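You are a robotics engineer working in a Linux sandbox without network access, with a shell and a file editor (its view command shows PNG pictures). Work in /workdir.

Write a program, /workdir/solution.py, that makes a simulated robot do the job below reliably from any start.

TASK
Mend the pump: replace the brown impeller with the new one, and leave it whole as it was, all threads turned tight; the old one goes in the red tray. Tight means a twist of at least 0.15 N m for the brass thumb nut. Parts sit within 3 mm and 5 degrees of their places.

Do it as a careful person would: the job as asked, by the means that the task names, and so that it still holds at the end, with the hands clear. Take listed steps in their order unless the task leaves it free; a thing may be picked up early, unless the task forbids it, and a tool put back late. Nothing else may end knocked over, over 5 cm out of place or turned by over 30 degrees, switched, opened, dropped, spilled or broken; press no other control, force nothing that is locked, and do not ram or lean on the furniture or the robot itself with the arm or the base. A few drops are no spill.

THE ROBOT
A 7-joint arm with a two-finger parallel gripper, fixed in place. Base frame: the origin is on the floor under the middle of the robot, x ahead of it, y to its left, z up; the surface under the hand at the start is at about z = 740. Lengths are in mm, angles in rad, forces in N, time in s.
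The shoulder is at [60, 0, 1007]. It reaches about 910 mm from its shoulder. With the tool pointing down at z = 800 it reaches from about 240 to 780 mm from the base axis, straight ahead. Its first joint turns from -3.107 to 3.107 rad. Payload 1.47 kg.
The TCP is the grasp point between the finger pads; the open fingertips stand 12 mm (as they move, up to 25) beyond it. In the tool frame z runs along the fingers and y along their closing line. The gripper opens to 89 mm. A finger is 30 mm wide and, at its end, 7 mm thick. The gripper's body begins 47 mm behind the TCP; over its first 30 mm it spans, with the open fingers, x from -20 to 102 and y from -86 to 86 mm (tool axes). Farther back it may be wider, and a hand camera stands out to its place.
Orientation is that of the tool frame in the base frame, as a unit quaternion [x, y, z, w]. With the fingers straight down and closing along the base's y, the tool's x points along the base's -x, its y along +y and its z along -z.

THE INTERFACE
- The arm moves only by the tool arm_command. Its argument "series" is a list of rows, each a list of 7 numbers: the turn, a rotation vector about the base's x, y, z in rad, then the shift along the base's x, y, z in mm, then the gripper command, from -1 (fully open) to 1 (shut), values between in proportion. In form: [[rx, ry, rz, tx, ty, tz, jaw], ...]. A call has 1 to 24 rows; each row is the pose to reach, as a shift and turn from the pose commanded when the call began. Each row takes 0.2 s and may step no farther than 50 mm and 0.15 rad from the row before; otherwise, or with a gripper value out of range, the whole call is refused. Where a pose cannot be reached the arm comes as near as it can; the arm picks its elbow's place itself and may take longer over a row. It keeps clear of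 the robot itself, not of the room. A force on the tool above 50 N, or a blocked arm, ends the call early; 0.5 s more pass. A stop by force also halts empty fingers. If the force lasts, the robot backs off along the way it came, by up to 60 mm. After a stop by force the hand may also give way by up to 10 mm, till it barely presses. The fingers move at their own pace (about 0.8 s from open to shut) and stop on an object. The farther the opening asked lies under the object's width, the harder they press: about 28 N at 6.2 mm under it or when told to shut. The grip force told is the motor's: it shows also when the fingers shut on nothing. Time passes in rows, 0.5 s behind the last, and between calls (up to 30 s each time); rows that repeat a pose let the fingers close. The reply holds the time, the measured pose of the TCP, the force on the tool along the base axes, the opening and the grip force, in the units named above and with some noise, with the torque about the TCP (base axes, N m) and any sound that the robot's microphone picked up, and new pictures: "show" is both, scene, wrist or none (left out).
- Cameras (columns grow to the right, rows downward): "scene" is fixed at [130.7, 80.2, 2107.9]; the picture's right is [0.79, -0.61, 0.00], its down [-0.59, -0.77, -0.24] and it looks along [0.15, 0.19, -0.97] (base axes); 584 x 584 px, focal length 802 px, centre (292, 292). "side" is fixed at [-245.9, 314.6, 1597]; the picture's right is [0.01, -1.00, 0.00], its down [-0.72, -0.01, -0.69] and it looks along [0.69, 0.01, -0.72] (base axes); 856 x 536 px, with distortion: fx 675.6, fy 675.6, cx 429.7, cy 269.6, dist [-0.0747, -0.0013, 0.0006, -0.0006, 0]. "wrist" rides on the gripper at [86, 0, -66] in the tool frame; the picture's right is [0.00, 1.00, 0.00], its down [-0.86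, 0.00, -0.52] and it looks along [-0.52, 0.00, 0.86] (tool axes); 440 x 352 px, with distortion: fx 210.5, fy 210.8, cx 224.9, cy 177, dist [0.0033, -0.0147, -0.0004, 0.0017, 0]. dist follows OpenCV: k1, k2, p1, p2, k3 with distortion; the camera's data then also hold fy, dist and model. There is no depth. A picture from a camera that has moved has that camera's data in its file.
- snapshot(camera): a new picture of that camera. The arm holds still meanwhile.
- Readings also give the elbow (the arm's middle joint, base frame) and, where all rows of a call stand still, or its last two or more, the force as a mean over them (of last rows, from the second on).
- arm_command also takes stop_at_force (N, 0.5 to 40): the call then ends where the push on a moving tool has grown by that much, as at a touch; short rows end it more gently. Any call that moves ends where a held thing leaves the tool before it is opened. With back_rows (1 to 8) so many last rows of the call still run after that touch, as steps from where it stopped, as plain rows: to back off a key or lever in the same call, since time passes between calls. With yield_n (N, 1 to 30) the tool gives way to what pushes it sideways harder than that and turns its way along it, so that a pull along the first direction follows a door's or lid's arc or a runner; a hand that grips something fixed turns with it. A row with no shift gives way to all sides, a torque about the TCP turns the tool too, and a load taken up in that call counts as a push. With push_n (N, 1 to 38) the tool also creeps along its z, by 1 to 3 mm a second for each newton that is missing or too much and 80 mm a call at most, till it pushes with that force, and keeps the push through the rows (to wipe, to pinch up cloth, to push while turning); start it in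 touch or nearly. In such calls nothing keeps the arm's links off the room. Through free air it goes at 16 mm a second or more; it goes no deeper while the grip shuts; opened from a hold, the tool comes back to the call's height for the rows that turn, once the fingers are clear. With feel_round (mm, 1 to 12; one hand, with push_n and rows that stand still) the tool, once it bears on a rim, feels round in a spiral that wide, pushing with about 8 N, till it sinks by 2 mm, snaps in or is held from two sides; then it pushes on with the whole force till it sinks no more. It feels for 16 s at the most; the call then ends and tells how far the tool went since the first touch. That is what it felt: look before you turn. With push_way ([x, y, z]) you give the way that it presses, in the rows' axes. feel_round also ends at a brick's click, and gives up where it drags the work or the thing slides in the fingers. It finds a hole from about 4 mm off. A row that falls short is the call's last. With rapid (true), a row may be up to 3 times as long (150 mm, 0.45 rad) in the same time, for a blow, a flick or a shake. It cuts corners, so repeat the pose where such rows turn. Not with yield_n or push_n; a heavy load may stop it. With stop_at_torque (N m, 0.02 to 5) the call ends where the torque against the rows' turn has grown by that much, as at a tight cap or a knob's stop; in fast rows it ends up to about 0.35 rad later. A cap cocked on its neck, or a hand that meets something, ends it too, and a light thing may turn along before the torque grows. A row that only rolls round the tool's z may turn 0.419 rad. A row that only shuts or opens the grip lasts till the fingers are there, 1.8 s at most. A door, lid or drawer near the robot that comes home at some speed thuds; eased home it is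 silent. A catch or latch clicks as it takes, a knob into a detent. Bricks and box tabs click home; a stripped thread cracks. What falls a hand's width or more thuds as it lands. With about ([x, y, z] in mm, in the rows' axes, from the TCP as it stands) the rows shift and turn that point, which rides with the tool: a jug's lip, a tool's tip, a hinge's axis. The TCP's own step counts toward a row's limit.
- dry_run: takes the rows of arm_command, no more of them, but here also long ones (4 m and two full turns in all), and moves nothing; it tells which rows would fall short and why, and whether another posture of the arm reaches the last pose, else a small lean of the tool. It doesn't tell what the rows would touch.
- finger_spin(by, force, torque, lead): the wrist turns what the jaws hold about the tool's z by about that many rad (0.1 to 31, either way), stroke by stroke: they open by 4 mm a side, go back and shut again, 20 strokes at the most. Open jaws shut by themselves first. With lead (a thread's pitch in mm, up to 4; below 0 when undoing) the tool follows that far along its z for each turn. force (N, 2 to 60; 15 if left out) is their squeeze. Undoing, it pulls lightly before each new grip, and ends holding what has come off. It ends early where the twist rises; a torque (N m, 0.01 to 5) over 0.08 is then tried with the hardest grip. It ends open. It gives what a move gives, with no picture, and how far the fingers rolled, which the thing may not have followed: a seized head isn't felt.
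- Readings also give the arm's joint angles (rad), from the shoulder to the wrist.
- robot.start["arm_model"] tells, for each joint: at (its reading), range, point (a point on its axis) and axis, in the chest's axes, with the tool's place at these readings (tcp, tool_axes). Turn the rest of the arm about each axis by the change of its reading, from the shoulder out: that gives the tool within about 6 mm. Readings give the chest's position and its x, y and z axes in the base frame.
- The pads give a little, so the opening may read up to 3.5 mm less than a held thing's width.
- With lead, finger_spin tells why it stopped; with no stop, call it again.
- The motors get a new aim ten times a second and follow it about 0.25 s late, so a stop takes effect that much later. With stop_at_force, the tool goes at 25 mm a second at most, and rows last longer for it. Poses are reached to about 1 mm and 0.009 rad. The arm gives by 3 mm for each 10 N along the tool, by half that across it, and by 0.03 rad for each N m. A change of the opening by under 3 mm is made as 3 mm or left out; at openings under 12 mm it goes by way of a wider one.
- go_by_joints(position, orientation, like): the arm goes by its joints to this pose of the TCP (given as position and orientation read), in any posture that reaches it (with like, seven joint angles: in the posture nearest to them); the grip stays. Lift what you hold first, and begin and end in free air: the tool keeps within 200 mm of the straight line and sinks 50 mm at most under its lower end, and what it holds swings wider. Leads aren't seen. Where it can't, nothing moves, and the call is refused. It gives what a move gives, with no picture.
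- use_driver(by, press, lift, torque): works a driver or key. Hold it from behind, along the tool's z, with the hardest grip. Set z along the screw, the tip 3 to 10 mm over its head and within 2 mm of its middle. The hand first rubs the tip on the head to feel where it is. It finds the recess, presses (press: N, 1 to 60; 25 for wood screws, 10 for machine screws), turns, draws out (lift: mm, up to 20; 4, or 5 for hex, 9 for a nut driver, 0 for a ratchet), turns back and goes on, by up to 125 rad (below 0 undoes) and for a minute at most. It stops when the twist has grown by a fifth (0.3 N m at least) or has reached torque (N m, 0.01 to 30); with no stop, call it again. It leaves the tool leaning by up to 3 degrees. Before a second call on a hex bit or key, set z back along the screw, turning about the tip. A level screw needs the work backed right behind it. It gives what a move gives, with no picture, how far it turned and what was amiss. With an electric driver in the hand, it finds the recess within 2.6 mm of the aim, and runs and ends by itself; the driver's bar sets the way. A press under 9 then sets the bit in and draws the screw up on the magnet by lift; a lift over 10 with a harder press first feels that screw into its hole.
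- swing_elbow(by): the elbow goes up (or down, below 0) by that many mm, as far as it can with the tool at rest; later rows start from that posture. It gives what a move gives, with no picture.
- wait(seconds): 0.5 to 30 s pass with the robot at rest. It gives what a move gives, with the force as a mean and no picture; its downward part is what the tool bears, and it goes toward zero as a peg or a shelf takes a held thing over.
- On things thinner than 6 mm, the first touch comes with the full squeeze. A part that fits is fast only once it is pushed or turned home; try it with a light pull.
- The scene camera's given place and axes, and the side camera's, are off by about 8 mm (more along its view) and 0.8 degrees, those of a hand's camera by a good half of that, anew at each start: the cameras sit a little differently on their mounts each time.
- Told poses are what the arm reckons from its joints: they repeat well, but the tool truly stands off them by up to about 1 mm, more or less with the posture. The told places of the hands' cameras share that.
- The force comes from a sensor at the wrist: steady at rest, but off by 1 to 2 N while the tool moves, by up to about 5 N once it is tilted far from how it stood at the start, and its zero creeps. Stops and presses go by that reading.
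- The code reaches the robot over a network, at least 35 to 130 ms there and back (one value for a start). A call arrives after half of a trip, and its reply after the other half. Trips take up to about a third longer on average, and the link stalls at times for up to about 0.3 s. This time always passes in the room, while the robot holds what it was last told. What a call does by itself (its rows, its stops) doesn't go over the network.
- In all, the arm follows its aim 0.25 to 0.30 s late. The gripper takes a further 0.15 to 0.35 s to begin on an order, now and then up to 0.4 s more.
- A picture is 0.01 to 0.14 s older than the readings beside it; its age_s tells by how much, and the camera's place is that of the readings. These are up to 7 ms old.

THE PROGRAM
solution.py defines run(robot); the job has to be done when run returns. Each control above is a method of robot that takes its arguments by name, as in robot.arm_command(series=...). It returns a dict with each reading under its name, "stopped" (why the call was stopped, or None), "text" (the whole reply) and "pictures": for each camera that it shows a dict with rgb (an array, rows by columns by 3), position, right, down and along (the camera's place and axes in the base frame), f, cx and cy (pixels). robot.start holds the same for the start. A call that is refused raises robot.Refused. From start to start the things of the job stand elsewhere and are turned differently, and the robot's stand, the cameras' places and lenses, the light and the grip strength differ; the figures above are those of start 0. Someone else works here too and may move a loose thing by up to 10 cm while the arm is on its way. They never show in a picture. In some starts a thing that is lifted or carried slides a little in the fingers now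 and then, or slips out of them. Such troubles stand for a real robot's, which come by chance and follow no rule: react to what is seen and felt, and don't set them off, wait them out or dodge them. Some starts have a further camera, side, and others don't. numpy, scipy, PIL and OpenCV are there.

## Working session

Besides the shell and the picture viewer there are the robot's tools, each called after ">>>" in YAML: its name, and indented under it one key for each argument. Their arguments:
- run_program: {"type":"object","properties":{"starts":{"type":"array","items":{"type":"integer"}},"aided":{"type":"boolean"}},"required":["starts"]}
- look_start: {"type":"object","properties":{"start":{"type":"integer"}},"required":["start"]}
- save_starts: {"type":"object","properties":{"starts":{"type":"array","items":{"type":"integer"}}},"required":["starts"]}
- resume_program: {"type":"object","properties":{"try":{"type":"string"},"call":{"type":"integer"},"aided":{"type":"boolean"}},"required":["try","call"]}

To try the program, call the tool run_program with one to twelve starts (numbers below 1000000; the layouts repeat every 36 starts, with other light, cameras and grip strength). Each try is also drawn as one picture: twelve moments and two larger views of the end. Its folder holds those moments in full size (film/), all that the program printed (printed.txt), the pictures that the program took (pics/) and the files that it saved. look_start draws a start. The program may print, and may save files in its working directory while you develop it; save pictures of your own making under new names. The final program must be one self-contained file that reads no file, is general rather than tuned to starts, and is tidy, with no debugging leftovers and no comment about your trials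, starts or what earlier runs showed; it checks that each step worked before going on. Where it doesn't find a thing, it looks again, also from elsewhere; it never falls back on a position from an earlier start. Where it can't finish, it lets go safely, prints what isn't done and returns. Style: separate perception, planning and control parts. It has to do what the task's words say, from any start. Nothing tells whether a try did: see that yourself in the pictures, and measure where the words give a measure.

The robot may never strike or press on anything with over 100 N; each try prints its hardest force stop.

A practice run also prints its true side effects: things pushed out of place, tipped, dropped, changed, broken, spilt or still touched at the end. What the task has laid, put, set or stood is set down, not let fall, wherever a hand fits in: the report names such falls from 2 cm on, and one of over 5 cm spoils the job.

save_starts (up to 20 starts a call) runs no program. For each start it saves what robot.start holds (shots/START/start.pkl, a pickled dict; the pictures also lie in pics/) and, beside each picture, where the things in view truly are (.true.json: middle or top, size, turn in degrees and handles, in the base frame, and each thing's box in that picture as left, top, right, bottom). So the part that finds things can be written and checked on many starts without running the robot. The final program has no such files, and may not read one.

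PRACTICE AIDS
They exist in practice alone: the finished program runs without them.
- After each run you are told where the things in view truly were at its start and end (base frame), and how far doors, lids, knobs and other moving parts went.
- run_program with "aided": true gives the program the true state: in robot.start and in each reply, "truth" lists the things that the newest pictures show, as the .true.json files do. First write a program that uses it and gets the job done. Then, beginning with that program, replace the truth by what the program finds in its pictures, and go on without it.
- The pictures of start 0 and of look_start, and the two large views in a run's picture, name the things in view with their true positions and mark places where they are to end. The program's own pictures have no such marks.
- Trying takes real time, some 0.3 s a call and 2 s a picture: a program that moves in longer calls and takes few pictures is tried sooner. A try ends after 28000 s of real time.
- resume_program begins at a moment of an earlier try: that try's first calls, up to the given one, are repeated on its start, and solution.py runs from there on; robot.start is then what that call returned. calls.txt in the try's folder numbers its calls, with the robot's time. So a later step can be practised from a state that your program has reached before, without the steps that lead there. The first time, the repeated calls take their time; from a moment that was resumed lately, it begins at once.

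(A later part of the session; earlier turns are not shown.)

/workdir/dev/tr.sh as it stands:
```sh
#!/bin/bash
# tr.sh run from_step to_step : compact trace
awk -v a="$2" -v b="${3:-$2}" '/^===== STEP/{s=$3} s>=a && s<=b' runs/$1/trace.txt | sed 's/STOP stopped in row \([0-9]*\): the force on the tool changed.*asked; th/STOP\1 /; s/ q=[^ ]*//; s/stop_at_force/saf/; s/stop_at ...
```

```bash
cd /workdir && ls runs | tail -8; W=190 dev/tr.sh 018_start11 10 11
```

```text
016_start14
016_start30
017_start0
017_start14
018_start0
018_start11
018_start14
018_start2
===== STEP 10 screw on the second nut after call 353 real 793s
354 pick_up.open t=605.7 n=1 p=[216.2,570.7,934.0] r=44.8 F=[-0.1,0.1,0.1] Tz=-0.01 g=34.6/0.1 m[-0.11,0.13,0.07]
355 travel.move t=608.7 n=12 p=[429.2,327.3,936.1] r=44.8 F=[-0.1,0.0,0.6] Tz=0.0 g=34.6/0.1 m[0.4,-0.21,0.46]
356 look.picture PIC 69
 spot red tray [380.92 487.4 739.55] yaw=-44.9 tilt=0.0 e=0.76 c=0.93 sh=0.82 S=0.73 d=1.2
 spot strainer [292.8 397.84 744.8 ] yaw=-44.9 tilt=0.0 e=0.99 c=1.00 sh=0.75 S=0.99 d=0.6
 spot thumb nut [421.07 330.66 740. ] yaw=-44.9 tilt=0.0 e=0.98 c=1.00 sh=0.84 S=0.98 d=1.3
 spot brown impeller [380.24 488.58 749.2 ] yaw=-44.0 tilt=0.0 e=0.73 c=0.75 sh=0.94 S=0.62 d=0.7
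 spot thumb nut [473.48 370.44 739. ] yaw=-44.7 tilt=0.0 e=1.00 c=0.36 sh=0.80 S=0.62 d=1.8
357 travel.move t=610.9 n=7 p=[472.9,369.9,798.9] r=44.8 F=[0.3,0.0,-0.1] Tz=0.0 g=34.6/0.1 
358 look.picture PIC 70
 fit pick_up [473.6 370.5 740.37] yaw=-44.7 tilt=0.0 e=0.91 c=0.68 sh=0.81 S=0.74 d [0.12 0.07 1.36]
359 grasp.move t=611.8 n=1 p=[473.9,370.2,784.6] r=44.8 F=[-0.1,0.0,0.1] Tz=0.0 g=34.6/0.0 
360 touch.rise t=613.6 n=6 p=[474.1,370.6,768.1] r=44.8 F=[-0.1,-0.1,0.2] Tz=0.0 g=34.6/0.2 {saf: 5} 
361 grasp.trim t=614.4 n=1 p=[473.2,370.9,768.4] r=44.8 F=[-0.1,-0.2,0.2] Tz=0.0 g=34.6/0.1 
362 grasp.trim t=615.2 n=1 p=[473.4,369.9,768.3] r=44.8 F=[0.1,0.1,0.4] Tz=0.0 g=34.6/0.2 
363 grasp.trim t=616.0 n=1 p=[473.8,371.1,768.2] r=44.8 F=[0.1,0.1,0.1] Tz=0.0 g=34.6/0.0 
364 grip.open t=617.4 n=1 p=[473.9,371.0,768.2] r=44.8 F=[0.1,0.0,0.0] Tz=0.0 g=22.8/24.6 m[0.07,0.07,-0.03]
 grasped thumb nut [-0.65 0. 27.83] 89.45
365 pick_up.rise t=618.6 n=3 p=[473.8,371.0,783.4] r=44.8 F=[0.0,0.1,-0.3] Tz=0.0 g=22.8/24.2 
366 travel.move t=623.2 n=20 p=[173.3,529.0,939.5] r=44.9 F=[-0.3,0.1,0.0] Tz=0.0 g=22.8/24.3 
367 travel.move t=624.1 n=1 p=[173.6,528.7,939.4] r=44.9 F=[-0.3,0.1,-0.1] Tz=0.0 g=22.8/24.4 m[-0.27,0.09,-0.11]
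368 look.picture PIC 71
 spot red tray [379.89 490.14 739.55] yaw=-45.0 tilt=0.0 e=0.95 c=1.00 sh=0.41 S=0.95 d=2.1
 spot strainer [292.29 398.28 744.8 ] yaw=-44.9 tilt=0.0 e=0.96 c=0.98 sh=0.75 S=0.95 d=0.6
 spot brown impeller [380.44 488.89 749.2 ] yaw=-43.1 tilt=0.0 e=0.74 c=0.97 sh=0.55 S=0.73 d=1.1
 spot pump [216.02 571.23 745. ] yaw=-45.1 tilt=0.0 e=0.85 c=0.85 sh=0.41 S=0.77 d=0.2
369 insert.move t=625.4 n=3 p=[177.3,611.6,919.5] r=45.3 F=[-0.2,-0.3,0.0] Tz=0.0 g=22.8/24.6 
370 look.picture PIC 72
 fit measure_pump [216.49 571.59 744.99] yaw=-45.3 tilt=0.0 e=0.85 c=0.97 sh=0.39 S=0.84 d [ 0.46 0.36 -0.01]
 fit measure_held [176.93 611.16 891.63] yaw=-44.2 tilt=0.3 e=0.75 c=1.00 sh=0.71 S=0.75 d [ 0.05 -0.06 -0.04]
 in_hand thumb nut [-0.65 0.08 27.87] 89.45 0.26
371 insert.move t=626.3 n=1 p=[177.2,611.8,911.2] r=44.8 F=[-0.1,0.0,-0.4] Tz=0.01 g=22.8/24.6 
372 insert.trim t=627.1 n=1 p=[177.8,611.7,911.3] r=44.8 F=[0.1,-0.1,-0.3] Tz=0.0 g=22.8/24.1 
373 insert.trim t=627.9 n=1 p=[177.6,611.8,910.1] r=44.9 tl=0.7 F=[-0.3,0.4,-0.3] Tz=0.0 g=22.8/24.1 
374 insert.trim t=628.7 n=1 p=[177.5,612.8,910.9] r=44.3 F=[0.1,0.0,-0.2] Tz=0.0 g=22.8/24.0 
375 touch.rise t=630.3 n=9 p=[177.2,611.9,908.9] r=44.4 F=[-0.1,-0.3,0.2] Tz=0.0 g=22.8/24.4 {saf: 3} STOP5 e commanded pose now lies on the ro 
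 above_seat thumb nut 11.03 [-0.19 0.1 ]
376 insert.rest t=647.5 n=5 p=[179.2,608.1,902.8] r=44.7 tl=0.8 F=[5.6,2.5,9.0] Tz=0.0 g=22.8/23.7 {push_n: 8,feel_round: 3} m[0.33,-0.18,7.43] | the tool went since the first touch: [2.1,-3
 above_seat thumb nut 4.93 [ 1.93 -3.53]
377 fit_nut.spin t=649.7 n=8 p=[177.4,606.1,899.1] r=-76.0 tl=0.9 F=[0.8,-0.4,-3.0] Tz=-0.03 g=22.0/22.4 {push_n: 3} 
378 fit_nut.open t=651.0 n=1 p=[175.4,607.4,902.2] r=-76.0 tl=1.2 F=[-0.2,0.2,0.1] Tz=0.0 g=35.3/0.1 m[0.63,0.01,-1.77]
379 fit_nut.spin t=654.4 n=14 p=[176.0,606.7,901.7] r=-126.1 tl=0.6 F=[0.0,0.1,-0.2] Tz=0.01 g=35.3/0.1 
380 grip.open t=655.8 n=1 p=[176.3,606.5,901.9] r=-126.3 tl=0.6 F=[1.4,-3.1,0.6] Tz=0.0 g=22.8/21.5 m[0.43,-0.95,0.18]
 above_seat thumb nut 4.04 [-0.56 -4.06]
381 fit_nut.spin t=661.8 n=19 p=[176.1,606.5,900.4] r=-75.8 tl=0.8 F=[2.4,-2.6,1.0] Tz=0.03 g=22.8/20.8 {sat: 0.08} 
382 fit_nut.open t=663.0 n=1 p=[175.1,606.9,900.8] r=-75.3 tl=0.8 F=[0.1,0.3,0.1] Tz=0.0 g=34.3/0.1 m[0.91,-0.49,0.13]
383 fit_nut.spin t=666.5 n=14 p=[175.4,606.9,900.9] r=-125.9 tl=0.7 F=[0.2,0.2,0.3] Tz=0.0 g=34.3/0.1 
384 grip.open t=667.8 n=1 p=[176.1,606.5,900.8] r=-126.0 tl=0.6 F=[0.2,0.0,0.3] Tz=0.0 g=22.8/22.1 m[0.29,-0.22,0.33]
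 above_seat thumb nut 2.94 [-0.59 -4.03]
385 fit_nut.spin t=675.0 n=19 p=[175.9,606.5,899.3] r=-75.8 tl=0.8 F=[1.8,-2.9,1.2] Tz=0.02 g=22.8/22.0 {sat: 0.08} 
386 fit_nut.open t=676.2 n=1 p=[175.6,607.4,900.2] r=-75.5 tl=1.1 F=[-0.1,0.2,0.3] Tz=0.0 g=34.6/0.0 m[0.45,-0.81,0.54]
387 fit_nut.spin t=679.7 n=14 p=[175.3,606.9,899.8] r=-125.7 tl=0.6 F=[-0.1,0.1,0.0] Tz=0.01 g=34.6/0.1 
388 grip.open t=681.6 n=1 p=[175.8,606.6,900.0] r=-125.9 tl=0.7 F=[0.2,-0.1,0.2] Tz=0.03 g=22.4/21.3 m[0.21,-0.32,0.23]
 above_seat thumb nut 2.14 [-0.92 -3.88]
389 fit_nut.spin t=686.1 n=19 p=[175.9,606.4,898.6] r=-75.8 tl=1.1 F=[1.8,-3.2,1.5] Tz=0.02 g=22.4/21.6 {sat: 0.08} 
390 fit_nut.open t=687.7 n=1 p=[175.8,606.4,898.6] r=-76.0 tl=1.0 F=[-0.3,0.2,0.1] Tz=0.01 g=35.3/0.0 m[0.34,0.07,0.11]
391 fit_nut.spin t=691.2 n=14 p=[175.8,606.9,899.1] r=-125.8 tl=0.7 F=[0.1,-0.3,-0.1] Tz=0.01 g=35.3/0.1 
392 grip.open t=693.2 n=1 p=[175.9,606.8,899.1] r=-125.9 tl=0.7 F=[0.1,-0.2,-0.1] Tz=0.0 g=22.8/22.3 m[0.1,-0.16,-0.12]
 above_seat thumb nut 1.24 [-1.04 -3.73]
393 fit_nut.spin t=698.8 n=23 p=[175.7,607.3,898.7] r=129.3 tl=0.7 F=[0.3,0.0,0.2] Tz=0.02 g=22.4/21.9 {sat: 0.08} 
394 fit_nut.spin t=704.0 n=23 p=[176.1,607.1,898.3] r=24.8 tl=1.0 F=[0.2,0.1,0.0] Tz=0.01 g=22.4/21.7 {sat: 0.08} 
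395 fit_nut.spin t=709.4 n=22 p=[175.8,606.6,897.9] r=-75.5 tl=1.3 F=[0.1,0.1,-0.2] Tz=0.01 g=22.4/20.8 {sat: 0.08} 
396 fit_nut.open t=710.6 n=1 p=[175.8,606.6,897.8] r=-75.5 tl=1.3 F=[0.0,0.0,-0.3] Tz=0.0 g=35.3/0.0 m[0.08,0.05,-0.28]
397 fit_nut.spin t=714.2 n=14 p=[176.4,606.8,898.3] r=-125.7 tl=0.6 F=[-0.2,0.1,-0.2] Tz=0.0 g=35.3/0.1 
398 grip.open t=716.0 n=1 p=[175.4,606.6,897.9] r=-125.7 tl=0.6 F=[-0.1,0.3,0.1] Tz=-0.01 g=22.8/21.7 m[-0.02,0.13,0.01]
 above_seat thumb nut 0.04 [-1.34 -3.96]
399 fit_nut.spin t=721.6 n=23 p=[175.3,607.5,897.5] r=129.3 tl=0.6 F=[-0.4,4.0,0.2] Tz=0.02 g=22.8/21.6 {sat: 0.08} 
400 fit_nut.spin t=726.8 n=23 p=[176.4,607.0,897.1] r=24.6 tl=1.2 F=[2.2,1.2,0.9] Tz=0.01 g=22.8/22.4 {sat: 0.08} 
401 fit_nut.spin t=731.9 n=22 p=[175.5,606.4,896.5] r=-75.5 tl=0.8 F=[0.6,-2.9,0.4] Tz=0.01 g=22.8/21.5 {sat: 0.08} 
402 fit_nut.open t=733.1 n=1 p=[176.0,607.0,897.4] r=-75.5 tl=1.3 F=[0.0,-0.3,0.0] Tz=0.0 g=34.6/0.1 m[0.26,-1.23,-0.28]
403 fit_nut.spin t=736.5 n=14 p=[175.6,606.8,897.3] r=-125.9 tl=0.7 F=[-0.2,0.0,-0.1] Tz=-0.01 g=34.6/0.0 
404 grip.open t=737.9 n=1 p=[175.5,606.8,897.2] r=-126.0 tl=0.7 F=[-0.2,0.0,0.0] Tz=0.0 g=22.8/22.1 m[-0.31,0.13,-0.05]
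 above_seat thumb nut -0.66 [-1.26 -3.71]
405 fit_nut.spin t=744.3 n=23 p=[175.5,607.4,896.8] r=129.3 tl=0.7 F=[-0.4,0.7,0.3] Tz=-0.01 g=22.8/21.9 {sat: 0.08} 
406 fit_nut.spin t=750.7 n=23 p=[176.0,607.2,896.3] r=24.7 tl=1.0 F=[-0.3,0.2,0.4] Tz=0.02 g=22.8/21.8 {sat: 0.08} 
407 fit_nut.spin t=753.9 n=22 p=[176.0,607.0,896.3] r=-8.1 tl=1.0 F=[-0.5,0.2,0.0] Tz=-0.02 g=22.8/21.4 {sat: 0.08} STOP stopped in row 8: the torque grew by the amount asked; the commanded 
408 fit_nut.rest t=755.1 n=3 p=[176.0,607.0,896.3] r=-8.1 tl=1.0 F=[-0.3,0.2,0.0] Tz=-0.01 g=22.8/21.4 m[-0.31,0.09,0.04]
409 fit_nut.spin t=755.9 n=1 p=[176.0,606.9,896.3] r=-10.1 tl=1.0 F=[-0.3,0.0,0.2] Tz=0.02 g=22.8/21.3 
410 fit_nut.rest t=757.1 n=3 p=[176.0,606.9,896.3] r=-10.1 tl=1.0 F=[-0.2,-0.2,0.1] Tz=0.01 g=22.8/21.2 m[-0.3,-0.06,0.13]
411 fit_nut.spin t=757.9 n=1 p=[176.0,606.9,896.3] r=-12.4 tl=1.0 F=[-0.6,-0.3,0.4] Tz=0.02 g=22.4/21.7 
412 fit_nut.rest t=759.1 n=3 p=[176.0,606.9,896.3] r=-12.4 tl=1.0 F=[-0.6,-0.3,0.4] Tz=0.01 g=22.4/21.7 m[-0.55,-0.2,0.24]
413 fit_nut.spin t=759.9 n=1 p=[175.9,606.9,896.3] r=-14.7 tl=1.0 F=[0.3,0.2,0.2] Tz=0.03 g=22.4/21.8 
414 fit_nut.rest t=761.1 n=3 p=[175.9,606.9,896.3] r=-14.7 tl=1.0 F=[0.3,0.2,0.2] Tz=0.02 g=22.4/21.6 m[0.31,0.21,0.26]
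415 fit_nut.spin t=762.0 n=1 p=[175.9,606.9,896.3] r=-17.0 tl=0.8 F=[0.0,0.2,0.3] Tz=0.02 g=22.4/21.2 
416 fit_nut.rest t=763.2 n=3 p=[175.9,606.9,896.3] r=-17.0 tl=0.8 F=[-0.2,0.2,0.2] Tz=0.02 g=22.4/21.2 m[-0.02,0.1,0.29]
417 fit_nut.spin t=764.1 n=1 p=[176.0,606.9,896.3] r=-19.3 tl=0.9 F=[-0.3,0.1,0.0] Tz=0.07 g=22.4/21.4 
418 fit_nut.rest t=765.3 n=3 p=[176.0,606.9,896.3] r=-19.4 tl=0.9 F=[-0.1,-0.1,0.0] Tz=0.0 g=22.4/21.6 m[-0.17,0.03,0.1]
419 fit_nut.spin t=766.1 n=1 p=[176.1,606.9,896.2] r=-21.6 tl=0.9 F=[-0.5,0.2,0.3] Tz=0.03 g=22.4/21.3 
420 fit_nut.rest t=767.3 n=3 p=[176.1,606.9,896.2] r=-21.6 tl=0.9 F=[-0.3,0.2,0.3] Tz=0.02 g=22.4/21.5 m[-0.34,0.19,0.29]
421 fit_nut.spin t=768.1 n=1 p=[176.1,606.9,896.2] r=-23.8 tl=0.9 F=[-0.1,0.1,0.1] Tz=0.02 g=22.4/21.6 
422 fit_nut.rest t=769.3 n=3 p=[176.1,606.9,896.2] r=-23.8 tl=0.8 F=[-0.1,0.2,0.0] Tz=0.02 g=22.4/21.2 m[-0.02,0.16,-0.03]
423 fit_nut.spin t=770.1 n=1 p=[176.0,606.9,896.2] r=-26.3 tl=0.8 F=[-0.1,0.1,0.2] Tz=0.01 g=22.4/21.6 
424 fit_nut.rest t=771.3 n=3 p=[176.0,606.9,896.2] r=-26.2 tl=0.8 F=[-0.1,0.2,0.1] Tz=0.01 g=22.4/21.3 m[-0.07,0.08,0.06]
425 fit_nut.spin t=772.1 n=1 p=[176.1,606.9,896.2] r=-28.5 tl=0.8 F=[-0.3,0.2,0.5] Tz=0.02 g=22.4/21.6 
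426 fit_nut.rest t=773.4 n=3 p=[176.1,606.9,896.2] r=-28.5 tl=0.8 F=[-0.2,0.3,0.6] Tz=0.02 g=22.4/21.4 m[-0.23,0.21,0.57]
427 fit_nut.spin t=774.2 n=1 p=[176.1,606.9,896.2] r=-30.8 tl=0.8 F=[-0.1,-0.6,0.3] Tz=0.02 g=22.4/21.4 
428 fit_nut.rest t=775.4 n=3 p=[176.1,606.9,896.2] r=-30.8 tl=0.8 F=[0.2,-0.3,0.3] Tz=0.02 g=22.4/21.1 m[0.02,-0.4,0.28]
429 fit_nut.spin t=776.2 n=1 p=[176.1,606.9,896.2] r=-32.9 tl=0.8 F=[-0.1,0.1,0.2] Tz=0.02 g=22.4/21.8 
430 fit_nut.rest t=777.4 n=3 p=[176.1,606.9,896.2] r=-32.9 tl=0.8 F=[-0.2,0.1,0.3] Tz=0.03 g=22.4/21.1 m[-0.13,0.03,0.27]
431 fit_nut.spin t=778.2 n=1 p=[176.1,606.8,896.2] r=-35.6 tl=0.9 F=[-1.1,0.2,0.6] Tz=0.01 g=22.4/21.8 
432 fit_nut.rest t=779.4 n=3 p=[176.1,606.8,896.2] r=-35.5 tl=0.9 F=[-0.6,-0.1,0.0] Tz=0.01 g=22.4/21.2 m[-0.5,0.17,0.13]
433 fit_nut.spin t=780.2 n=1 p=[176.0,606.8,896.2] r=-37.8 tl=0.8 F=[-0.1,0.3,0.7] Tz=0.03 g=22.4/21.9 
434 fit_nut.rest t=781.4 n=3 p=[176.0,606.8,896.2] r=-37.7 tl=0.9 F=[0.0,0.0,0.4] Tz=0.02 g=22.4/21.5 m[-0.1,-0.01,0.54]
435 fit_nut.spin t=782.2 n=1 p=[176.1,606.8,896.2] r=-39.9 tl=1.1 F=[0.0,0.1,0.0] Tz=0.03 g=22.4/21.1 
436 fit_nut.rest t=783.5 n=3 p=[176.1,606.8,896.2] r=-39.9 tl=0.9 F=[-0.2,-0.1,0.1] Tz=0.03 g=22.4/21.1 m[-0.18,-0.17,-0.01]
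437 fit_nut.spin t=784.3 n=1 p=[176.0,606.8,896.2] r=-42.2 tl=1.0 F=[-0.2,0.2,0.1] Tz=0.03 g=22.4/21.4 
438 fit_nut.rest t=785.5 n=3 p=[176.0,606.8,896.2] r=-42.2 tl=0.9 F=[-0.3,0.0,0.1] Tz=0.03 g=22.4/21.4 m[-0.25,0.0,0.06]
439 leave.open t=786.9 n=1 p=[176.0,606.7,896.2] r=-42.2 tl=0.9 F=[-0.3,0.0,0.0] Tz=0.0 g=34.3/0.0 m[-0.24,0.04,0.02]
440 leave.move t=789.9 n=11 p=[177.0,611.8,924.9] r=44.9 F=[0.0,0.1,0.7] Tz=0.0 g=34.3/0.0 
===== STEP 11 screw on the first nut after call 440 real 1245s
441 travel.move t=793.1 n=13 p=[377.1,287.1,936.1] r=44.8 F=[0.1,-0.2,-0.1] Tz=-0.01 g=34.3/0.0 m[0.4,-0.54,0.06]
442 look.picture PIC 73
 spot red tray [381.21 488.63 739.55] yaw=-45.1 tilt=0.0 e=0.89 c=1.00 sh=0.38 S=0.89 d=1.4
 spot strainer [291.64 398.21 744.8 ] yaw=-44.9 tilt=0.0 e=0.97 c=1.00 sh=0.74 S=0.97 d=0.8
 spot thumb nut [420.56 330.92 740. ] yaw=-44.9 tilt=0.0 e=1.00 c=0.56 sh=0.80 S=0.74 d=1.1
443 travel.move t=795.3 n=7 p=[420.2,330.6,799.5] r=44.8 F=[0.0,0.1,-0.1] Tz=0.0 g=34.3/0.0 
444 look.picture PIC 74
 fit pick_up [420.63 330.91 740.63] yaw=-44.9 tilt=0.0 e=0.92 c=0.78 sh=0.81 S=0.80 d [ 0.07 -0.02 0.63]
445 grasp.move t=796.2 n=1 p=[420.6,331.0,784.5] r=44.8 F=[0.0,-0.2,0.2] Tz=0.0 g=34.3/0.1 
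446 touch.rise t=798.0 n=6 p=[420.5,330.7,768.6] r=44.8 F=[0.0,0.1,0.4] Tz=0.01 g=34.3/0.1 {saf: 5} 
447 grip.open t=799.8 n=1 p=[420.5,330.6,768.7] r=44.8 F=[0.0,0.1,0.5] Tz=0.01 g=22.8/24.2 m[0.09,0.0,0.47]
 grasped thumb nut [ 0.36 0. 28.07] 89.65
448 pick_up.rise t=801.0 n=3 p=[420.3,330.8,784.1] r=44.8 F=[-0.2,-0.2,-0.3] Tz=0.0 g=22.8/25.0 
449 travel.move t=805.6 n=20 p=[173.4,529.3,939.4] r=44.8 F=[0.2,-0.2,0.0] Tz=0.0 g=22.8/24.3 m[-0.07,0.18,-0.09]
450 look.picture PIC 75
 spot red tray [379.13 489.69 739.55] yaw=-45.0 tilt=0.0 e=0.73 c=1.00 sh=0.40 S=0.73 d=1.8
 spot strainer [291.92 398.3 744.8 ] yaw=-44.9 tilt=0.0 e=0.96 c=1.00 sh=0.75 S=0.96 d=0.7
 spot brown impeller [380.24 488.57 749.2 ] yaw=-43.8 tilt=0.0 e=0.75 c=0.99 sh=0.53 S=0.74 d=0.7
 spot pump [215.84 569.05 745. ] yaw=-43.7 tilt=0.0 e=0.79 c=0.84 sh=0.44 S=0.72 d=2.6
451 insert.move t=807.0 n=3 p=[255.3,530.2,919.1] r=46.3 F=[-0.4,0.2,0.1] Tz=0.0 g=22.8/24.1 
452 look.picture PIC 76
 fit measure_pump [215.67 569.57 745.2 ] yaw=-43.2 tilt=0.0 e=0.77 c=0.99 sh=0.43 S=0.76 d [-0.17 0.52 0.2 ]
 fit measure_held [255.9 530.62 891. ] yaw=-43.4 tilt=0.1 e=0.75 c=0.98 sh=0.71 S=0.74 d [ 0.35 0.16 -0.03]
 in_hand thumb nut [ 0.72 0.14 28.1 ] 89.65 0.11
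453 insert.move t=807.9 n=1 p=[255.7,530.4,911.2] r=46.8 F=[-0.1,-0.6,0.0] Tz=0.01 g=22.8/24.3 
454 insert.trim t=808.7 n=1 p=[255.7,531.4,911.0] r=46.8 F=[0.0,-0.2,-0.1] Tz=0.01 g=22.8/24.5 
455 insert.trim t=809.5 n=1 p=[256.0,530.2,911.1] r=46.8 F=[0.1,0.0,-0.3] Tz=0.01 g=22.8/24.9 
456 insert.trim t=810.3 n=1 p=[256.8,531.5,910.6] r=46.8 F=[0.1,-0.2,-0.3] Tz=0.0 g=22.8/24.5 
457 touch.rise t=811.9 n=9 p=[256.6,531.5,909.2] r=46.8 F=[0.4,-0.6,-0.1] Tz=0.0 g=22.8/24.0 {saf: 3} STOP5 e commanded pose now lies on the ro 
 above_seat thumb nut 11.1 [0.69 0.68]
458 insert.rest t=829.5 n=5 p=[257.9,532.9,903.6] r=47.0 F=[-2.0,-4.6,7.0] Tz=-0.01 g=22.8/23.2 {push_n: 8,feel_round: 3} m[-0.07,-0.45,7.64] | the tool went since the first touch: [0.4,2.0,
 above_seat thumb nut 5.5 [2.07 2.06]
459 fit_nut.spin t=831.7 n=8 p=[258.2,532.7,902.9] r=-85.1 F=[-2.1,-3.8,2.6] Tz=0.03 g=22.4/23.7 {push_n: 3} 
460 fit_nut.open t=833.5 n=1 p=[258.2,532.7,903.0] r=-85.2 F=[-0.1,0.1,0.3] Tz=0.01 g=34.3/0.0 m[-0.25,0.08,0.51]
461 fit_nut.spin t=836.9 n=14 p=[259.3,533.9,903.5] r=-135.6 F=[0.0,-0.1,0.4] Tz=0.01 g=34.3/0.0 
462 grip.open t=838.7 n=1 p=[259.0,534.0,903.2] r=-135.6 F=[-0.1,0.4,0.8] Tz=0.03 g=22.8/21.9 m[-0.39,0.51,0.74]
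 above_seat thumb nut 5.1 [2. 2.22]
463 fit_nut.spin t=843.5 n=19 p=[258.8,534.5,901.4] r=-85.4 F=[-2.9,2.1,0.5] Tz=0.03 g=22.8/21.3 {sat: 0.08} 
464 fit_nut.open t=844.9 n=1 p=[259.4,534.0,902.3] r=-85.1 tl=0.6 F=[0.2,-0.3,0.1] Tz=0.02 g=34.6/0.1 m[-0.91,0.83,-0.39]
465 fit_nut.spin t=848.4 n=14 p=[259.4,533.6,902.2] r=-135.7 tl=0.6 F=[-0.2,0.6,0.1] Tz=0.0 g=34.6/0.1 
466 grip.open t=849.6 n=1 p=[259.2,534.1,902.2] r=-135.7 F=[-0.6,0.0,0.4] Tz=0.02 g=22.4/21.9 m[-0.51,0.16,0.49]
 above_seat thumb nut 4.09 [2.25 2.34]
467 fit_nut.spin t=854.4 n=19 p=[259.1,533.9,900.7] r=-85.2 F=[-1.2,1.4,0.6] Tz=0.03 g=22.4/21.1 {sat: 0.08} 
468 fit_nut.open t=855.6 n=1 p=[259.5,533.6,901.0] r=-85.2 tl=0.6 F=[-0.3,0.3,0.4] Tz=0.01 g=34.3/0.0 m[-0.51,0.46,-0.32]
469 fit_nut.spin t=859.0 n=14 p=[259.4,534.0,901.7] r=-135.3 F=[-0.3,0.2,0.2] Tz=0.01 g=34.3/0.2 
470 grip.open t=861.0 n=1 p=[259.5,534.0,901.4] r=-135.3 F=[-0.5,0.1,0.1] Tz=0.01 g=22.4/22.3 m[-0.39,0.16,0.17]
 above_seat thumb nut 3.29 [2.48 2.27]
471 fit_nut.spin t=866.6 n=19 p=[259.2,533.9,899.8] r=-85.2 F=[-1.4,0.8,0.5] Tz=0.03 g=22.4/21.4 {sat: 0.08} 
472 fit_nut.open t=868.2 n=1 p=[259.0,533.8,900.8] r=-85.2 F=[-0.5,0.0,0.2] Tz=0.02 g=34.3/0.0 m[-0.64,0.36,-1.16]
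473 fit_nut.spin t=871.6 n=14 p=[259.1,533.4,900.4] r=-135.5 tl=0.6 F=[-0.4,0.1,0.0] Tz=0.01 g=34.3/0.1 
474 grip.open t=872.9 n=1 p=[259.2,533.6,900.4] r=-135.5 F=[0.0,0.3,0.1] Tz=0.01 g=22.8/21.6 m[-0.1,0.49,0.16]
 above_seat thumb nut 2.29 [2.25 1.84]
475 fit_nut.spin t=879.7 n=19 p=[259.2,533.5,898.6] r=-85.1 F=[-0.1,0.0,0.3] Tz=0.03 g=22.8/21.8 {sat: 0.08} 
476 fit_nut.open t=881.1 n=1 p=[259.5,534.1,899.4] r=-85.1 F=[0.3,-0.5,0.3] Tz=0.02 g=34.6/0.1 m[-0.03,-0.22,-0.75]
477 fit_nut.spin t=884.6 n=14 p=[259.2,533.3,899.5] r=-135.6 tl=0.7 F=[-0.3,0.2,0.1] Tz=0.02 g=34.6/0.0 
478 grip.open t=886.4 n=1 p=[259.2,533.4,899.6] r=-135.6 tl=0.6 F=[-0.3,0.4,0.0] Tz=0.0 g=22.8/21.9 m[-0.21,0.41,0.1]
 above_seat thumb nut 1.5 [2.24 1.52]
479 fit_nut.spin t=892.4 n=23 p=[259.4,533.4,899.1] r=119.8 tl=0.6 F=[-0.4,0.2,0.7] Tz=0.02 g=22.8/22.0 {sat: 0.08} 
480 fit_nut.spin t=899.2 n=23 p=[259.3,533.4,898.4] r=14.9 F=[0.3,0.1,0.5] Tz=0.03 g=22.8/21.6 {sat: 0.08} 
481 fit_nut.spin t=904.2 n=22 p=[259.2,533.4,897.8] r=-85.1 F=[0.0,0.6,0.3] Tz=0.02 g=22.8/21.5 {sat: 0.08} 
482 fit_nut.open t=905.4 n=1 p=[259.6,534.1,898.8] r=-85.1 F=[0.1,-0.2,0.4] Tz=0.01 g=34.3/0.0 m[0.17,0.15,-0.56]
483 fit_nut.spin t=908.9 n=14 p=[258.8,533.8,898.4] r=-135.6 F=[-0.1,0.2,0.5] Tz=0.02 g=34.3/0.1 
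484 grip.open t=910.1 n=1 p=[259.5,533.5,898.3] r=-135.5 F=[0.1,0.0,0.3] Tz=0.01 g=22.4/21.8 m[0.25,0.29,0.34]
 above_seat thumb nut 0.19 [2.53 1.79]
485 fit_nut.spin t=916.9 n=23 p=[259.6,533.2,897.8] r=119.7 tl=0.7 F=[0.5,0.0,0.4] Tz=0.02 g=22.4/21.4 {sat: 0.08} 
486 fit_nut.spin t=922.5 n=23 p=[259.1,533.3,897.3] r=15.1 tl=0.6 F=[0.5,0.4,1.0] Tz=0.04 g=22.4/21.6 {sat: 0.08} 
487 fit_nut.spin t=927.5 n=22 p=[259.2,533.6,896.8] r=-85.2 F=[0.2,0.5,0.5] Tz=0.01 g=22.4/21.4 {sat: 0.08} 
488 fit_nut.open t=928.7 n=1 p=[259.2,533.7,897.3] r=-85.2 F=[0.5,-0.2,0.1] Tz=0.0 g=35.3/0.1 m[-0.03,0.18,-0.69]
489 fit_nut.spin t=932.1 n=14 p=[259.7,533.8,898.2] r=-135.7 F=[-0.1,-0.5,0.2] Tz=0.01 g=35.3/0.1 
490 grip.open t=933.5 n=1 p=[259.4,533.9,897.3] r=-135.6 F=[0.0,-0.4,0.6] Tz=0.01 g=22.8/22.1 m[-0.05,-0.36,0.49]
 above_seat thumb nut -0.81 [2.43 2.2 ]
491 fit_nut.spin t=939.1 n=23 p=[259.8,533.2,896.7] r=119.6 tl=0.6 F=[-0.1,0.4,0.0] Tz=0.02 g=22.8/21.4 {sat: 0.08} 
492 fit_nut.spin t=943.0 n=23 p=[259.4,533.1,896.4] r=51.9 tl=0.7 F=[-0.2,-0.6,0.2] Tz=-0.08 g=22.8/21.6 {sat: 0.08} STOP stopped in row 16: the torque grew by the amount asked; the commande
493 fit_nut.rest t=944.2 n=3 p=[259.4,533.2,896.4] r=52.1 tl=0.6 F=[-0.1,-0.1,0.1] Tz=-0.05 g=22.8/21.6 m[-0.2,-0.27,0.15]
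494 fit_nut.spin t=945.0 n=1 p=[259.4,533.2,896.4] r=50.2 tl=0.6 F=[0.1,0.0,0.5] Tz=0.12 g=22.8/21.3 
495 fit_nut.rest t=946.2 n=3 p=[259.4,533.2,896.4] r=50.1 tl=0.6 F=[-0.2,-0.4,0.6] Tz=0.08 g=22.8/21.8 m[-0.14,-0.08,0.48]
496 fit_nut.spin t=947.0 n=1 p=[259.5,533.2,896.4] r=47.6 tl=0.6 F=[-0.1,0.3,0.3] Tz=0.09 g=22.8/22.1 
497 fit_nut.rest t=948.2 n=3 p=[259.5,533.2,896.4] r=47.6 tl=0.6 F=[0.0,0.9,0.2] Tz=0.05 g=22.8/21.4 m[-0.07,0.39,0.22]
498 fit_nut.spin t=949.0 n=1 p=[259.5,533.2,896.3] r=45.5 tl=0.6 F=[0.0,-0.1,0.2] Tz=0.09 g=22.8/20.6 
499 fit_nut.rest t=950.2 n=3 p=[259.4,533.2,896.3] r=45.4 tl=0.6 F=[0.0,-0.2,0.1] Tz=0.0 g=22.8/20.9 m[-0.1,-0.18,0.09]
500 fit_nut.spin t=951.0 n=1 p=[259.5,533.2,896.3] r=43.2 tl=0.7 F=[0.0,0.0,0.5] Tz=0.1 g=22.4/21.0 
501 fit_nut.rest t=952.2 n=3 p=[259.5,533.2,896.3] r=43.1 tl=0.7 F=[0.4,-0.7,0.6] Tz=0.02 g=22.4/21.0 m[0.16,-0.23,0.58]
502 fit_nut.spin t=953.0 n=1 p=[259.3,533.1,896.3] r=41.1 tl=0.6 F=[0.2,-0.1,0.4] Tz=0.12 g=22.4/20.0 
503 fit_nut.rest t=954.2 n=3 p=[259.4,533.1,896.3] r=40.9 tl=0.6 F=[-0.6,-0.3,0.6] Tz=0.1 g=22.4/20.7 m[-0.24,-0.23,0.5]
504 fit_nut.spin t=955.1 n=1 p=[259.4,533.2,896.3] r=38.9 tl=0.6 F=[-0.5,0.1,0.2] Tz=0.14 g=22.4/20.0 
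505 fit_nut.rest t=956.3 n=3 p=[259.4,533.2,896.3] r=38.8 tl=0.6 F=[-0.7,0.1,0.3] Tz=0.11 g=22.4/20.9 m[-0.42,-0.15,0.32]
506 fit_nut.spin t=957.1 n=1 p=[259.4,533.2,896.3] r=36.4 tl=0.6 F=[-0.2,0.2,0.3] Tz=0.16 g=22.0/20.5 
507 fit_nut.rest t=958.3 n=3 p=[259.4,533.2,896.3] r=36.2 tl=0.6 F=[-0.3,-0.6,0.8] Tz=0.08 g=22.0/20.0 m[-0.12,0.22,0.25]
508 fit_nut.spin t=959.1 n=1 p=[259.4,533.2,896.3] r=34.3 tl=0.6 F=[-0.3,0.1,0.0] Tz=0.22 g=22.0/20.6 
509 fit_nut.rest t=960.3 n=3 p=[259.4,533.2,896.3] r=34.0 tl=0.6 F=[-0.6,-1.1,0.7] Tz=0.08 g=22.0/20.3 m[-0.45,-0.01,0.06]
510 fit_nut.spin t=961.1 n=1 p=[259.4,533.2,896.3] r=32.2 tl=0.6 F=[0.0,-0.2,0.7] Tz=0.19 g=22.0/20.9 
511 fit_nut.rest t=962.4 n=3 p=[259.4,533.2,896.2] r=32.0 tl=0.6 F=[-0.3,-0.8,1.5] Tz=0.07 g=22.0/20.5 m[-0.07,0.03,0.97]
512 fit_nut.spin t=963.2 n=1 p=[259.4,533.2,896.2] r=29.7 tl=0.6 F=[0.1,-0.3,0.7] Tz=0.21 g=22.4/20.1 
513 fit_nut.rest t=964.4 n=3 p=[259.4,533.2,896.2] r=29.5 tl=0.6 F=[0.1,0.9,0.6] Tz=0.11 g=22.4/20.7 m[0.02,0.1,0.82]
514 fit_nut.spin t=965.2 n=1 p=[259.4,533.2,896.2] r=27.4 F=[0.3,-0.4,0.4] Tz=0.24 g=22.4/20.8 
515 fit_nut.rest t=966.4 n=3 p=[259.4,533.2,896.2] r=27.2 tl=0.6 F=[0.4,-1.3,0.9] Tz=0.12 g=22.4/20.6 m[0.22,0.24,0.42]
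516 fit_nut.spin t=967.2 n=1 p=[259.4,533.2,896.2] r=25.3 tl=0.9 F=[0.5,0.3,0.1] Tz=0.28 g=22.4/20.5 
517 fit_nut.rest t=968.4 n=3 p=[259.3,533.2,896.2] r=25.0 tl=0.9 F=[0.1,-0.7,0.4] Tz=0.1 g=22.4/21.1 m[0.08,-0.29,0.16]
518 fit_nut.spin t=969.2 n=1 p=[259.5,533.2,896.2] r=23.0 tl=0.9 F=[0.2,0.4,0.0] Tz=0.26 g=22.4/21.0 
519 fit_nut.rest t=970.4 n=3 p=[259.4,533.2,896.2] r=22.7 tl=0.9 F=[0.6,-0.8,0.0] Tz=0.1 g=22.4/20.8 m[0.3,-0.4,0.21]
520 fit_nut.spin t=971.2 n=1 p=[259.4,533.2,896.2] r=20.4 tl=0.8 F=[0.2,-0.4,-0.1] Tz=0.21 g=22.8/20.5 
521 fit_nut.rest t=972.5 n=3 p=[259.4,533.2,896.2] r=20.3 tl=0.8 F=[0.0,0.0,-0.3] Tz=0.14 g=22.8/21.3 m[0.11,-0.29,-0.19]
522 fit_nut.spin t=973.3 n=1 p=[259.3,533.2,896.2] r=18.2 tl=0.9 F=[-0.1,-0.5,0.4] Tz=0.2 g=22.8/20.9 
523 fit_nut.rest t=974.5 n=3 p=[259.3,533.2,896.2] r=18.1 tl=0.8 F=[-0.6,-0.6,0.4] Tz=0.09 g=22.8/21.9 m[-0.46,-0.37,0.26]
524 leave.open t=975.7 n=1 p=[259.3,533.2,896.2] r=18.1 tl=0.9 F=[-0.5,-0.2,0.1] Tz=0.01 g=34.6/0.1 m[-0.54,-0.26,0.16]
525 leave.move t=977.5 n=6 p=[255.8,530.9,925.0] r=47.4 F=[-0.6,-0.2,-0.7] Tz=0.01 g=34.6/0.0 
```

```bash
cd /workdir && ls runs; grep -l finger_spin runs/*/calls.txt; ls dev; ls runs/018_start11
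```

```text
003_start32
004_start5
005_start5
006_start5
007_start5
008_start5
009_start5
010_start5
011_start5
012_start5
013_start5
014_start5
015_start5
016_start14
016_start30
017_start0
017_start14
018_start0
018_start11
018_start14
018_start2
runs/007_start5/calls.txt
runs/008_start5/calls.txt
runs/009_start5/calls.txt
runs/010_start5/calls.txt
runs/011_start5/calls.txt
runs/012_start5/calls.txt
runs/013_start5/calls.txt
runs/014_start5/calls.txt
runs/015_start5/calls.txt
build.sh
cols.pkl
e1.py
e10.py
e11.py
e12.py
e2.py
e3.py
e4.py
e5.py
e6.py
e7.py
e8.py
e9.py
g1.py
g2.py
h1.py
harness.py
lib0.py
mont.py
pr.sh
pv.py
show.py
sol.py
t1.py
t2.py
t3.py
t4.py
t5.py
tr.sh
v
vis0.py
x5.npy
calls.txt
ck0.pkl
ck1.pkl
ck10.pkl
ck11.pkl
ck12.pkl
ck13.pkl
ck2.pkl
ck3.pkl
ck4.pkl
ck5.pkl
ck6.pkl
ck7.pkl
ck8.pkl
ck9.pkl
film
film.png
log.pkl
pics
printed.txt
solution.py
trace.txt
```

```bash
cd /workdir && W=170 dev/tr.sh 018_start14 5 5 | head -70
```

```text
===== STEP 5 take off the second nut after call 132 real 315s
133 travel.move t=234.7 n=14 p=[340.4,545.8,936.6] r=45.3 F=[-0.1,-0.2,0.2] Tz=-0.01 g=35.1/0.0 m[-0.39,0.2,0.4]
134 look.picture PIC 20
 spot new impeller [503.24 425.44 744.63] yaw=1.6 tilt=0.0 e=0.81 c=1.00 sh=0.89 S=0.81 d=1.7
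 spot pump [382.34 588.79 745.5 ] yaw=-44.9 tilt=0.0 e=0.88 c=0.80 sh=0.39 S=0.78 d=0.6
135 grasp_fitted.move t=236.1 n=3 p=[342.6,628.5,929.3] r=45.3 F=[0.0,0.1,0.7] Tz=-0.01 g=35.1/0.0 
136 look.picture PIC 21
 fit measure_pump [382.63 588.46 745.41] yaw=-45.0 tilt=0.0 e=0.83 c=0.97 sh=0.41 S=0.82 d [ 0.29 -0.33 -0.09]
137 grasp.move t=237.2 n=1 p=[342.4,627.9,914.5] r=45.3 F=[-0.2,-0.3,0.2] Tz=-0.02 g=35.1/0.0 
138 touch.rise t=239.1 n=6 p=[342.5,627.9,898.1] r=45.3 F=[-0.1,-0.2,0.4] Tz=-0.01 g=35.1/0.1 {saf: 5} 
139 grasp.trim t=239.9 n=1 p=[343.5,628.3,899.0] r=44.8 F=[-0.3,-0.3,0.2] Tz=-0.01 g=35.1/0.0 
140 grasp.trim t=240.7 n=1 p=[342.7,627.7,898.1] r=44.8 F=[-0.2,0.0,0.3] Tz=-0.01 g=35.1/0.1 
141 grasp.trim t=241.6 n=1 p=[343.4,628.3,899.0] r=45.3 F=[0.0,0.0,0.3] Tz=0.0 g=35.1/0.1 
142 grip.open t=243.6 n=1 p=[343.4,628.3,899.0] r=45.3 F=[-0.3,-0.2,0.4] Tz=0.01 g=22.9/16.6 m[-0.13,-0.12,0.3]
 grasped thumb nut [-0.66 0. 28.5 ] 90.29
143 unscrew.spin t=245.8 n=8 p=[343.7,628.5,899.5] r=-139.3 tl=0.7 F=[1.2,2.4,0.3] Tz=-0.03 g=22.9/16.8 
144 unscrew.rest t=247.1 n=3 p=[343.6,628.4,899.5] r=-139.3 tl=0.7 F=[1.4,2.0,0.2] Tz=-0.01 g=22.9/16.1 m[1.62,2.07,0.31]
145 free.unscrew t=248.3 n=3 p=[343.6,628.5,899.5] r=-139.5 F=[0.5,-0.4,-1.2] Tz=0.02 g=22.9/16.5 m[0.57,-0.05,-0.82]
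146 free.rise t=251.2 n=11 p=[343.2,628.8,919.1] r=-139.6 tl=0.7 F=[0.0,0.3,0.4] Tz=-0.01 g=15.9/0.0 {saf: 38} STOP stopped in row 11: the held thing left the tool; the c
PRINT While trying to take off the second nut: the part slipped out of the fingers.
147 recover.open t=252.5 n=1 p=[343.1,628.6,919.3] r=-139.6 tl=0.7 F=[-0.2,-0.3,0.2] Tz=-0.01 g=28.1/0.1 m[-0.14,-0.17,0.28]
148 recover.move t=253.5 n=2 p=[342.7,628.7,936.2] r=-139.5 tl=0.6 F=[0.0,0.0,0.4] Tz=0.0 g=28.1/0.1 
149 pick_up.open t=254.6 n=1 p=[342.9,628.7,936.3] r=-139.5 tl=0.7 F=[-0.2,-0.1,0.2] Tz=0.0 g=35.1/0.1 m[-0.15,-0.09,0.2]
150 travel.move t=259.2 n=20 p=[293.9,589.9,976.1] r=64.8 F=[-0.1,-0.4,0.2] Tz=0.0 g=35.1/0.0 
151 travel.move t=262.2 n=12 p=[270.2,570.2,996.8] r=-13.2 F=[-0.2,-0.1,0.1] Tz=-0.01 g=35.1/0.0 m[-0.12,-0.1,0.2]
152 look.picture PIC 22
 spot thumb nut [344.13 693.79 742.75] yaw=0.0 tilt=0.0 e=0.46 c=1.00 sh=0.39 S=0.46 
153 travel.move t=265.5 n=12 p=[356.3,478.2,996.7] r=61.4 F=[-0.3,-0.1,0.4] Tz=0.0 g=35.1/0.0 m[-0.13,-0.3,0.46]
154 look.picture PIC 23
 spot thumb nut None 
155 travel.move t=268.2 n=9 p=[476.0,445.9,996.3] r=112.7 F=[-0.1,-0.1,0.4] Tz=-0.02 g=35.1/0.0 m[0.1,-0.32,0.2]
156 look.picture PIC 24
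 spot thumb nut None 
157 travel.move t=270.4 n=7 p=[574.6,421.6,996.6] r=147.0 F=[-0.4,-0.3,0.2] Tz=-0.01 g=35.1/0.0 m[0.02,-0.17,0.4]
158 look.picture PIC 25
 spot thumb nut [709.88 627.21 741.81] yaw=0.0 tilt=0.0 e=0.53 c=0.91 sh=0.86 S=0.50 d=371.8
159 travel.move t=273.1 n=9 p=[614.5,324.3,996.5] r=95.6 F=[-0.2,-0.3,0.2] Tz=-0.02 g=35.1/0.1 m[-0.26,-0.36,0.24]
160 look.picture PIC 26
 spot thumb nut None 
161 travel.move t=276.9 n=9 p=[556.0,477.5,936.7] r=45.0 F=[-0.1,-0.3,0.2] Tz=-0.01 g=35.1/0.1 m[-0.08,-0.03,0.05]
162 look.picture PIC 27
 spot red tray [563.26 518.82 742.67] yaw=-44.9 tilt=0.0 e=0.62 c=1.00 sh=1.00 S=0.62 d=1.3
 spot strainer [612.68 360.52 739.3 ] yaw=-44.5 tilt=0.0 e=0.93 c=1.00 sh=0.75 S=0.93 d=0.8
 spot thumb nut [543.55 319.16 739.3 ] yaw=-44.7 tilt=0.0 e=0.87 c=1.00 sh=0.84 S=0.87 d=1.6
 spot new impeller [501.9 425.33 744.63] yaw=1.8 tilt=0.0 e=0.79 c=1.00 sh=0.94 S=0.79 d=0.6
 spot thumb nut None 
163 travel.move t=279.2 n=7 p=[577.0,455.2,936.4] r=85.2 F=[0.1,-0.3,0.0] Tz=-0.02 g=35.1/0.1 m[-0.02,-0.28,0.04]
164 look.picture PIC 28
 spot red tray [561.13 517.03 742.67] yaw=-44.3 tilt=0.0 e=0.69 c=1.00 sh=0.88 S=0.69 d=1.8
 spot strainer [612.26 360.15 739.3 ] yaw=-44.5 tilt=0.0 e=0.94 c=1.00 sh=0.64 S=0.94 d=0.4
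 spot thumb nut [543.24 319.73 739.3 ] yaw=-44.7 tilt=0.0 e=0.87 c=1.00 sh=0.84 S=0.87 d=1.3
 spot new impeller [501.66 425.5 744.63] yaw=2.0 tilt=0.0 e=0.81 c=0.92 sh=0.95 S=0.77 d=0.3
 spot thumb nut None 
165 travel.move t=283.1 n=15 p=[270.2,570.3,996.8] r=-13.1 F=[-0.2,-0.3,0.2] Tz=-0.01 g=35.1/0.0 m[-0.39,-0.16,0.24]
166 look.picture PIC 29
 spot thumb nut None 
167 travel.move t=286.3 n=12 p=[356.2,477.8,996.4] r=61.5 F=[0.0,0.0,0.3] Tz=-0.01 g=35.1/0.1 m[-0.03,-0.23,0.06]
168 look.picture PIC 30
 spot thumb nut None 
169 travel.move t=289.0 n=9 p=[475.4,446.5,996.4] r=113.0 F=[-0.1,-0.1,0.3] Tz=-0.02 g=35.1/0.2 m[0.1,-0.11,0.34]
170 look.picture PIC 31
 spot thumb nut None 
171 travel.move t=291.3 n=7 p=[574.4,422.5,996.6] r=147.2 F=[-0.1,-0.3,0.3] Tz=-0.01 g=35.1/0.0 m[0.15,-0.22,0.57]
172 look.picture PIC 32
 spot thumb nut [711.4 627.96 741.75] yaw=0.0 tilt=0.0 e=0.58 c=0.93 sh=0.86 S=0.55 d=1.7
173 travel.move t=293.9 n=9 p=[614.3,324.7,997.1] r=95.8 F=[0.0,-0.1,0.3] Tz=-0.02 g=35.1/0.0 m[0.03,-0.33,0.34]
174 look.picture PIC 33
 spot thumb nut None 
175 travel.move t=297.7 n=9 p=[556.4,477.2,935.9] r=45.0 F=[-0.1,0.0,0.4] Tz=-0.01 g=35.1/0.1 m[-0.15,0.06,0.34]
176 look.picture PIC 34
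```

```bash
cd /workdir && for r in 007 008 009 010 011 012 013 014 015; do echo "== $r"; grep -n finger_spin runs/${r}_start5/calls.txt | cut -c1-220; done; grep -n -i "spin\|roll" runs/007_start5/printed.txt | cut -c1-300 | head; grep -n "finger_spin" dev/e*.py | cut -c1-220
```

```text
== 007
40:40 92.2 s finger_spin
== 008
40:40 92.2 s finger_spin
41:41 159.2 s finger_spin
43:43 228.9 s finger_spin
== 009
40:40 92.2 s finger_spin
41:41 159.2 s finger_spin
43:43 228.9 s finger_spin
== 010
40:40 92.2 s finger_spin
41:41 159.2 s finger_spin
43:43 228.9 s finger_spin
== 011
40:40 92.2 s finger_spin
41:41 159.2 s finger_spin
43:43 228.9 s finger_spin
== 012
40:40 92.2 s finger_spin
41:41 159.2 s finger_spin
43:43 228.9 s finger_spin
== 013
40:40 92.2 s finger_spin
41:41 159.2 s finger_spin
43:43 228.9 s finger_spin
== 014
40:40 92.2 s finger_spin
41:41 159.2 s finger_spin
43:43 228.9 s finger_spin
== 015
40:40 92.2 s finger_spin
41:41 159.2 s finger_spin
43:43 228.9 s finger_spin
14:finger_spin: t=92.2 p=[361.4 424.5 899.8] phi=44.9 z=[ 6.75 -5.87] F=[-0.1, -0.2, -0.1] T=[0.03, 0.0, 0.0] gap=34.8 ff=0.0 q=[0.808, 0.239, 0.161, 1.944, -0.058, 0.96, 0.213] stop=None
15:      mean force: [-0.09, -0.22, -0.04] | fingers rolled: -6.283 | strokes: 4
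dev/e3.py:15:    a.call('finger_spin',by=-6.28,force=20,lead=-1.0); a.snap()
dev/e4.py:5:        a.call('finger_spin',by=-31,force=20,lead=-1.25); a.snap(); print(things(a.log[-1][1]).get('brass thumb nut'), time.time()-t)
```

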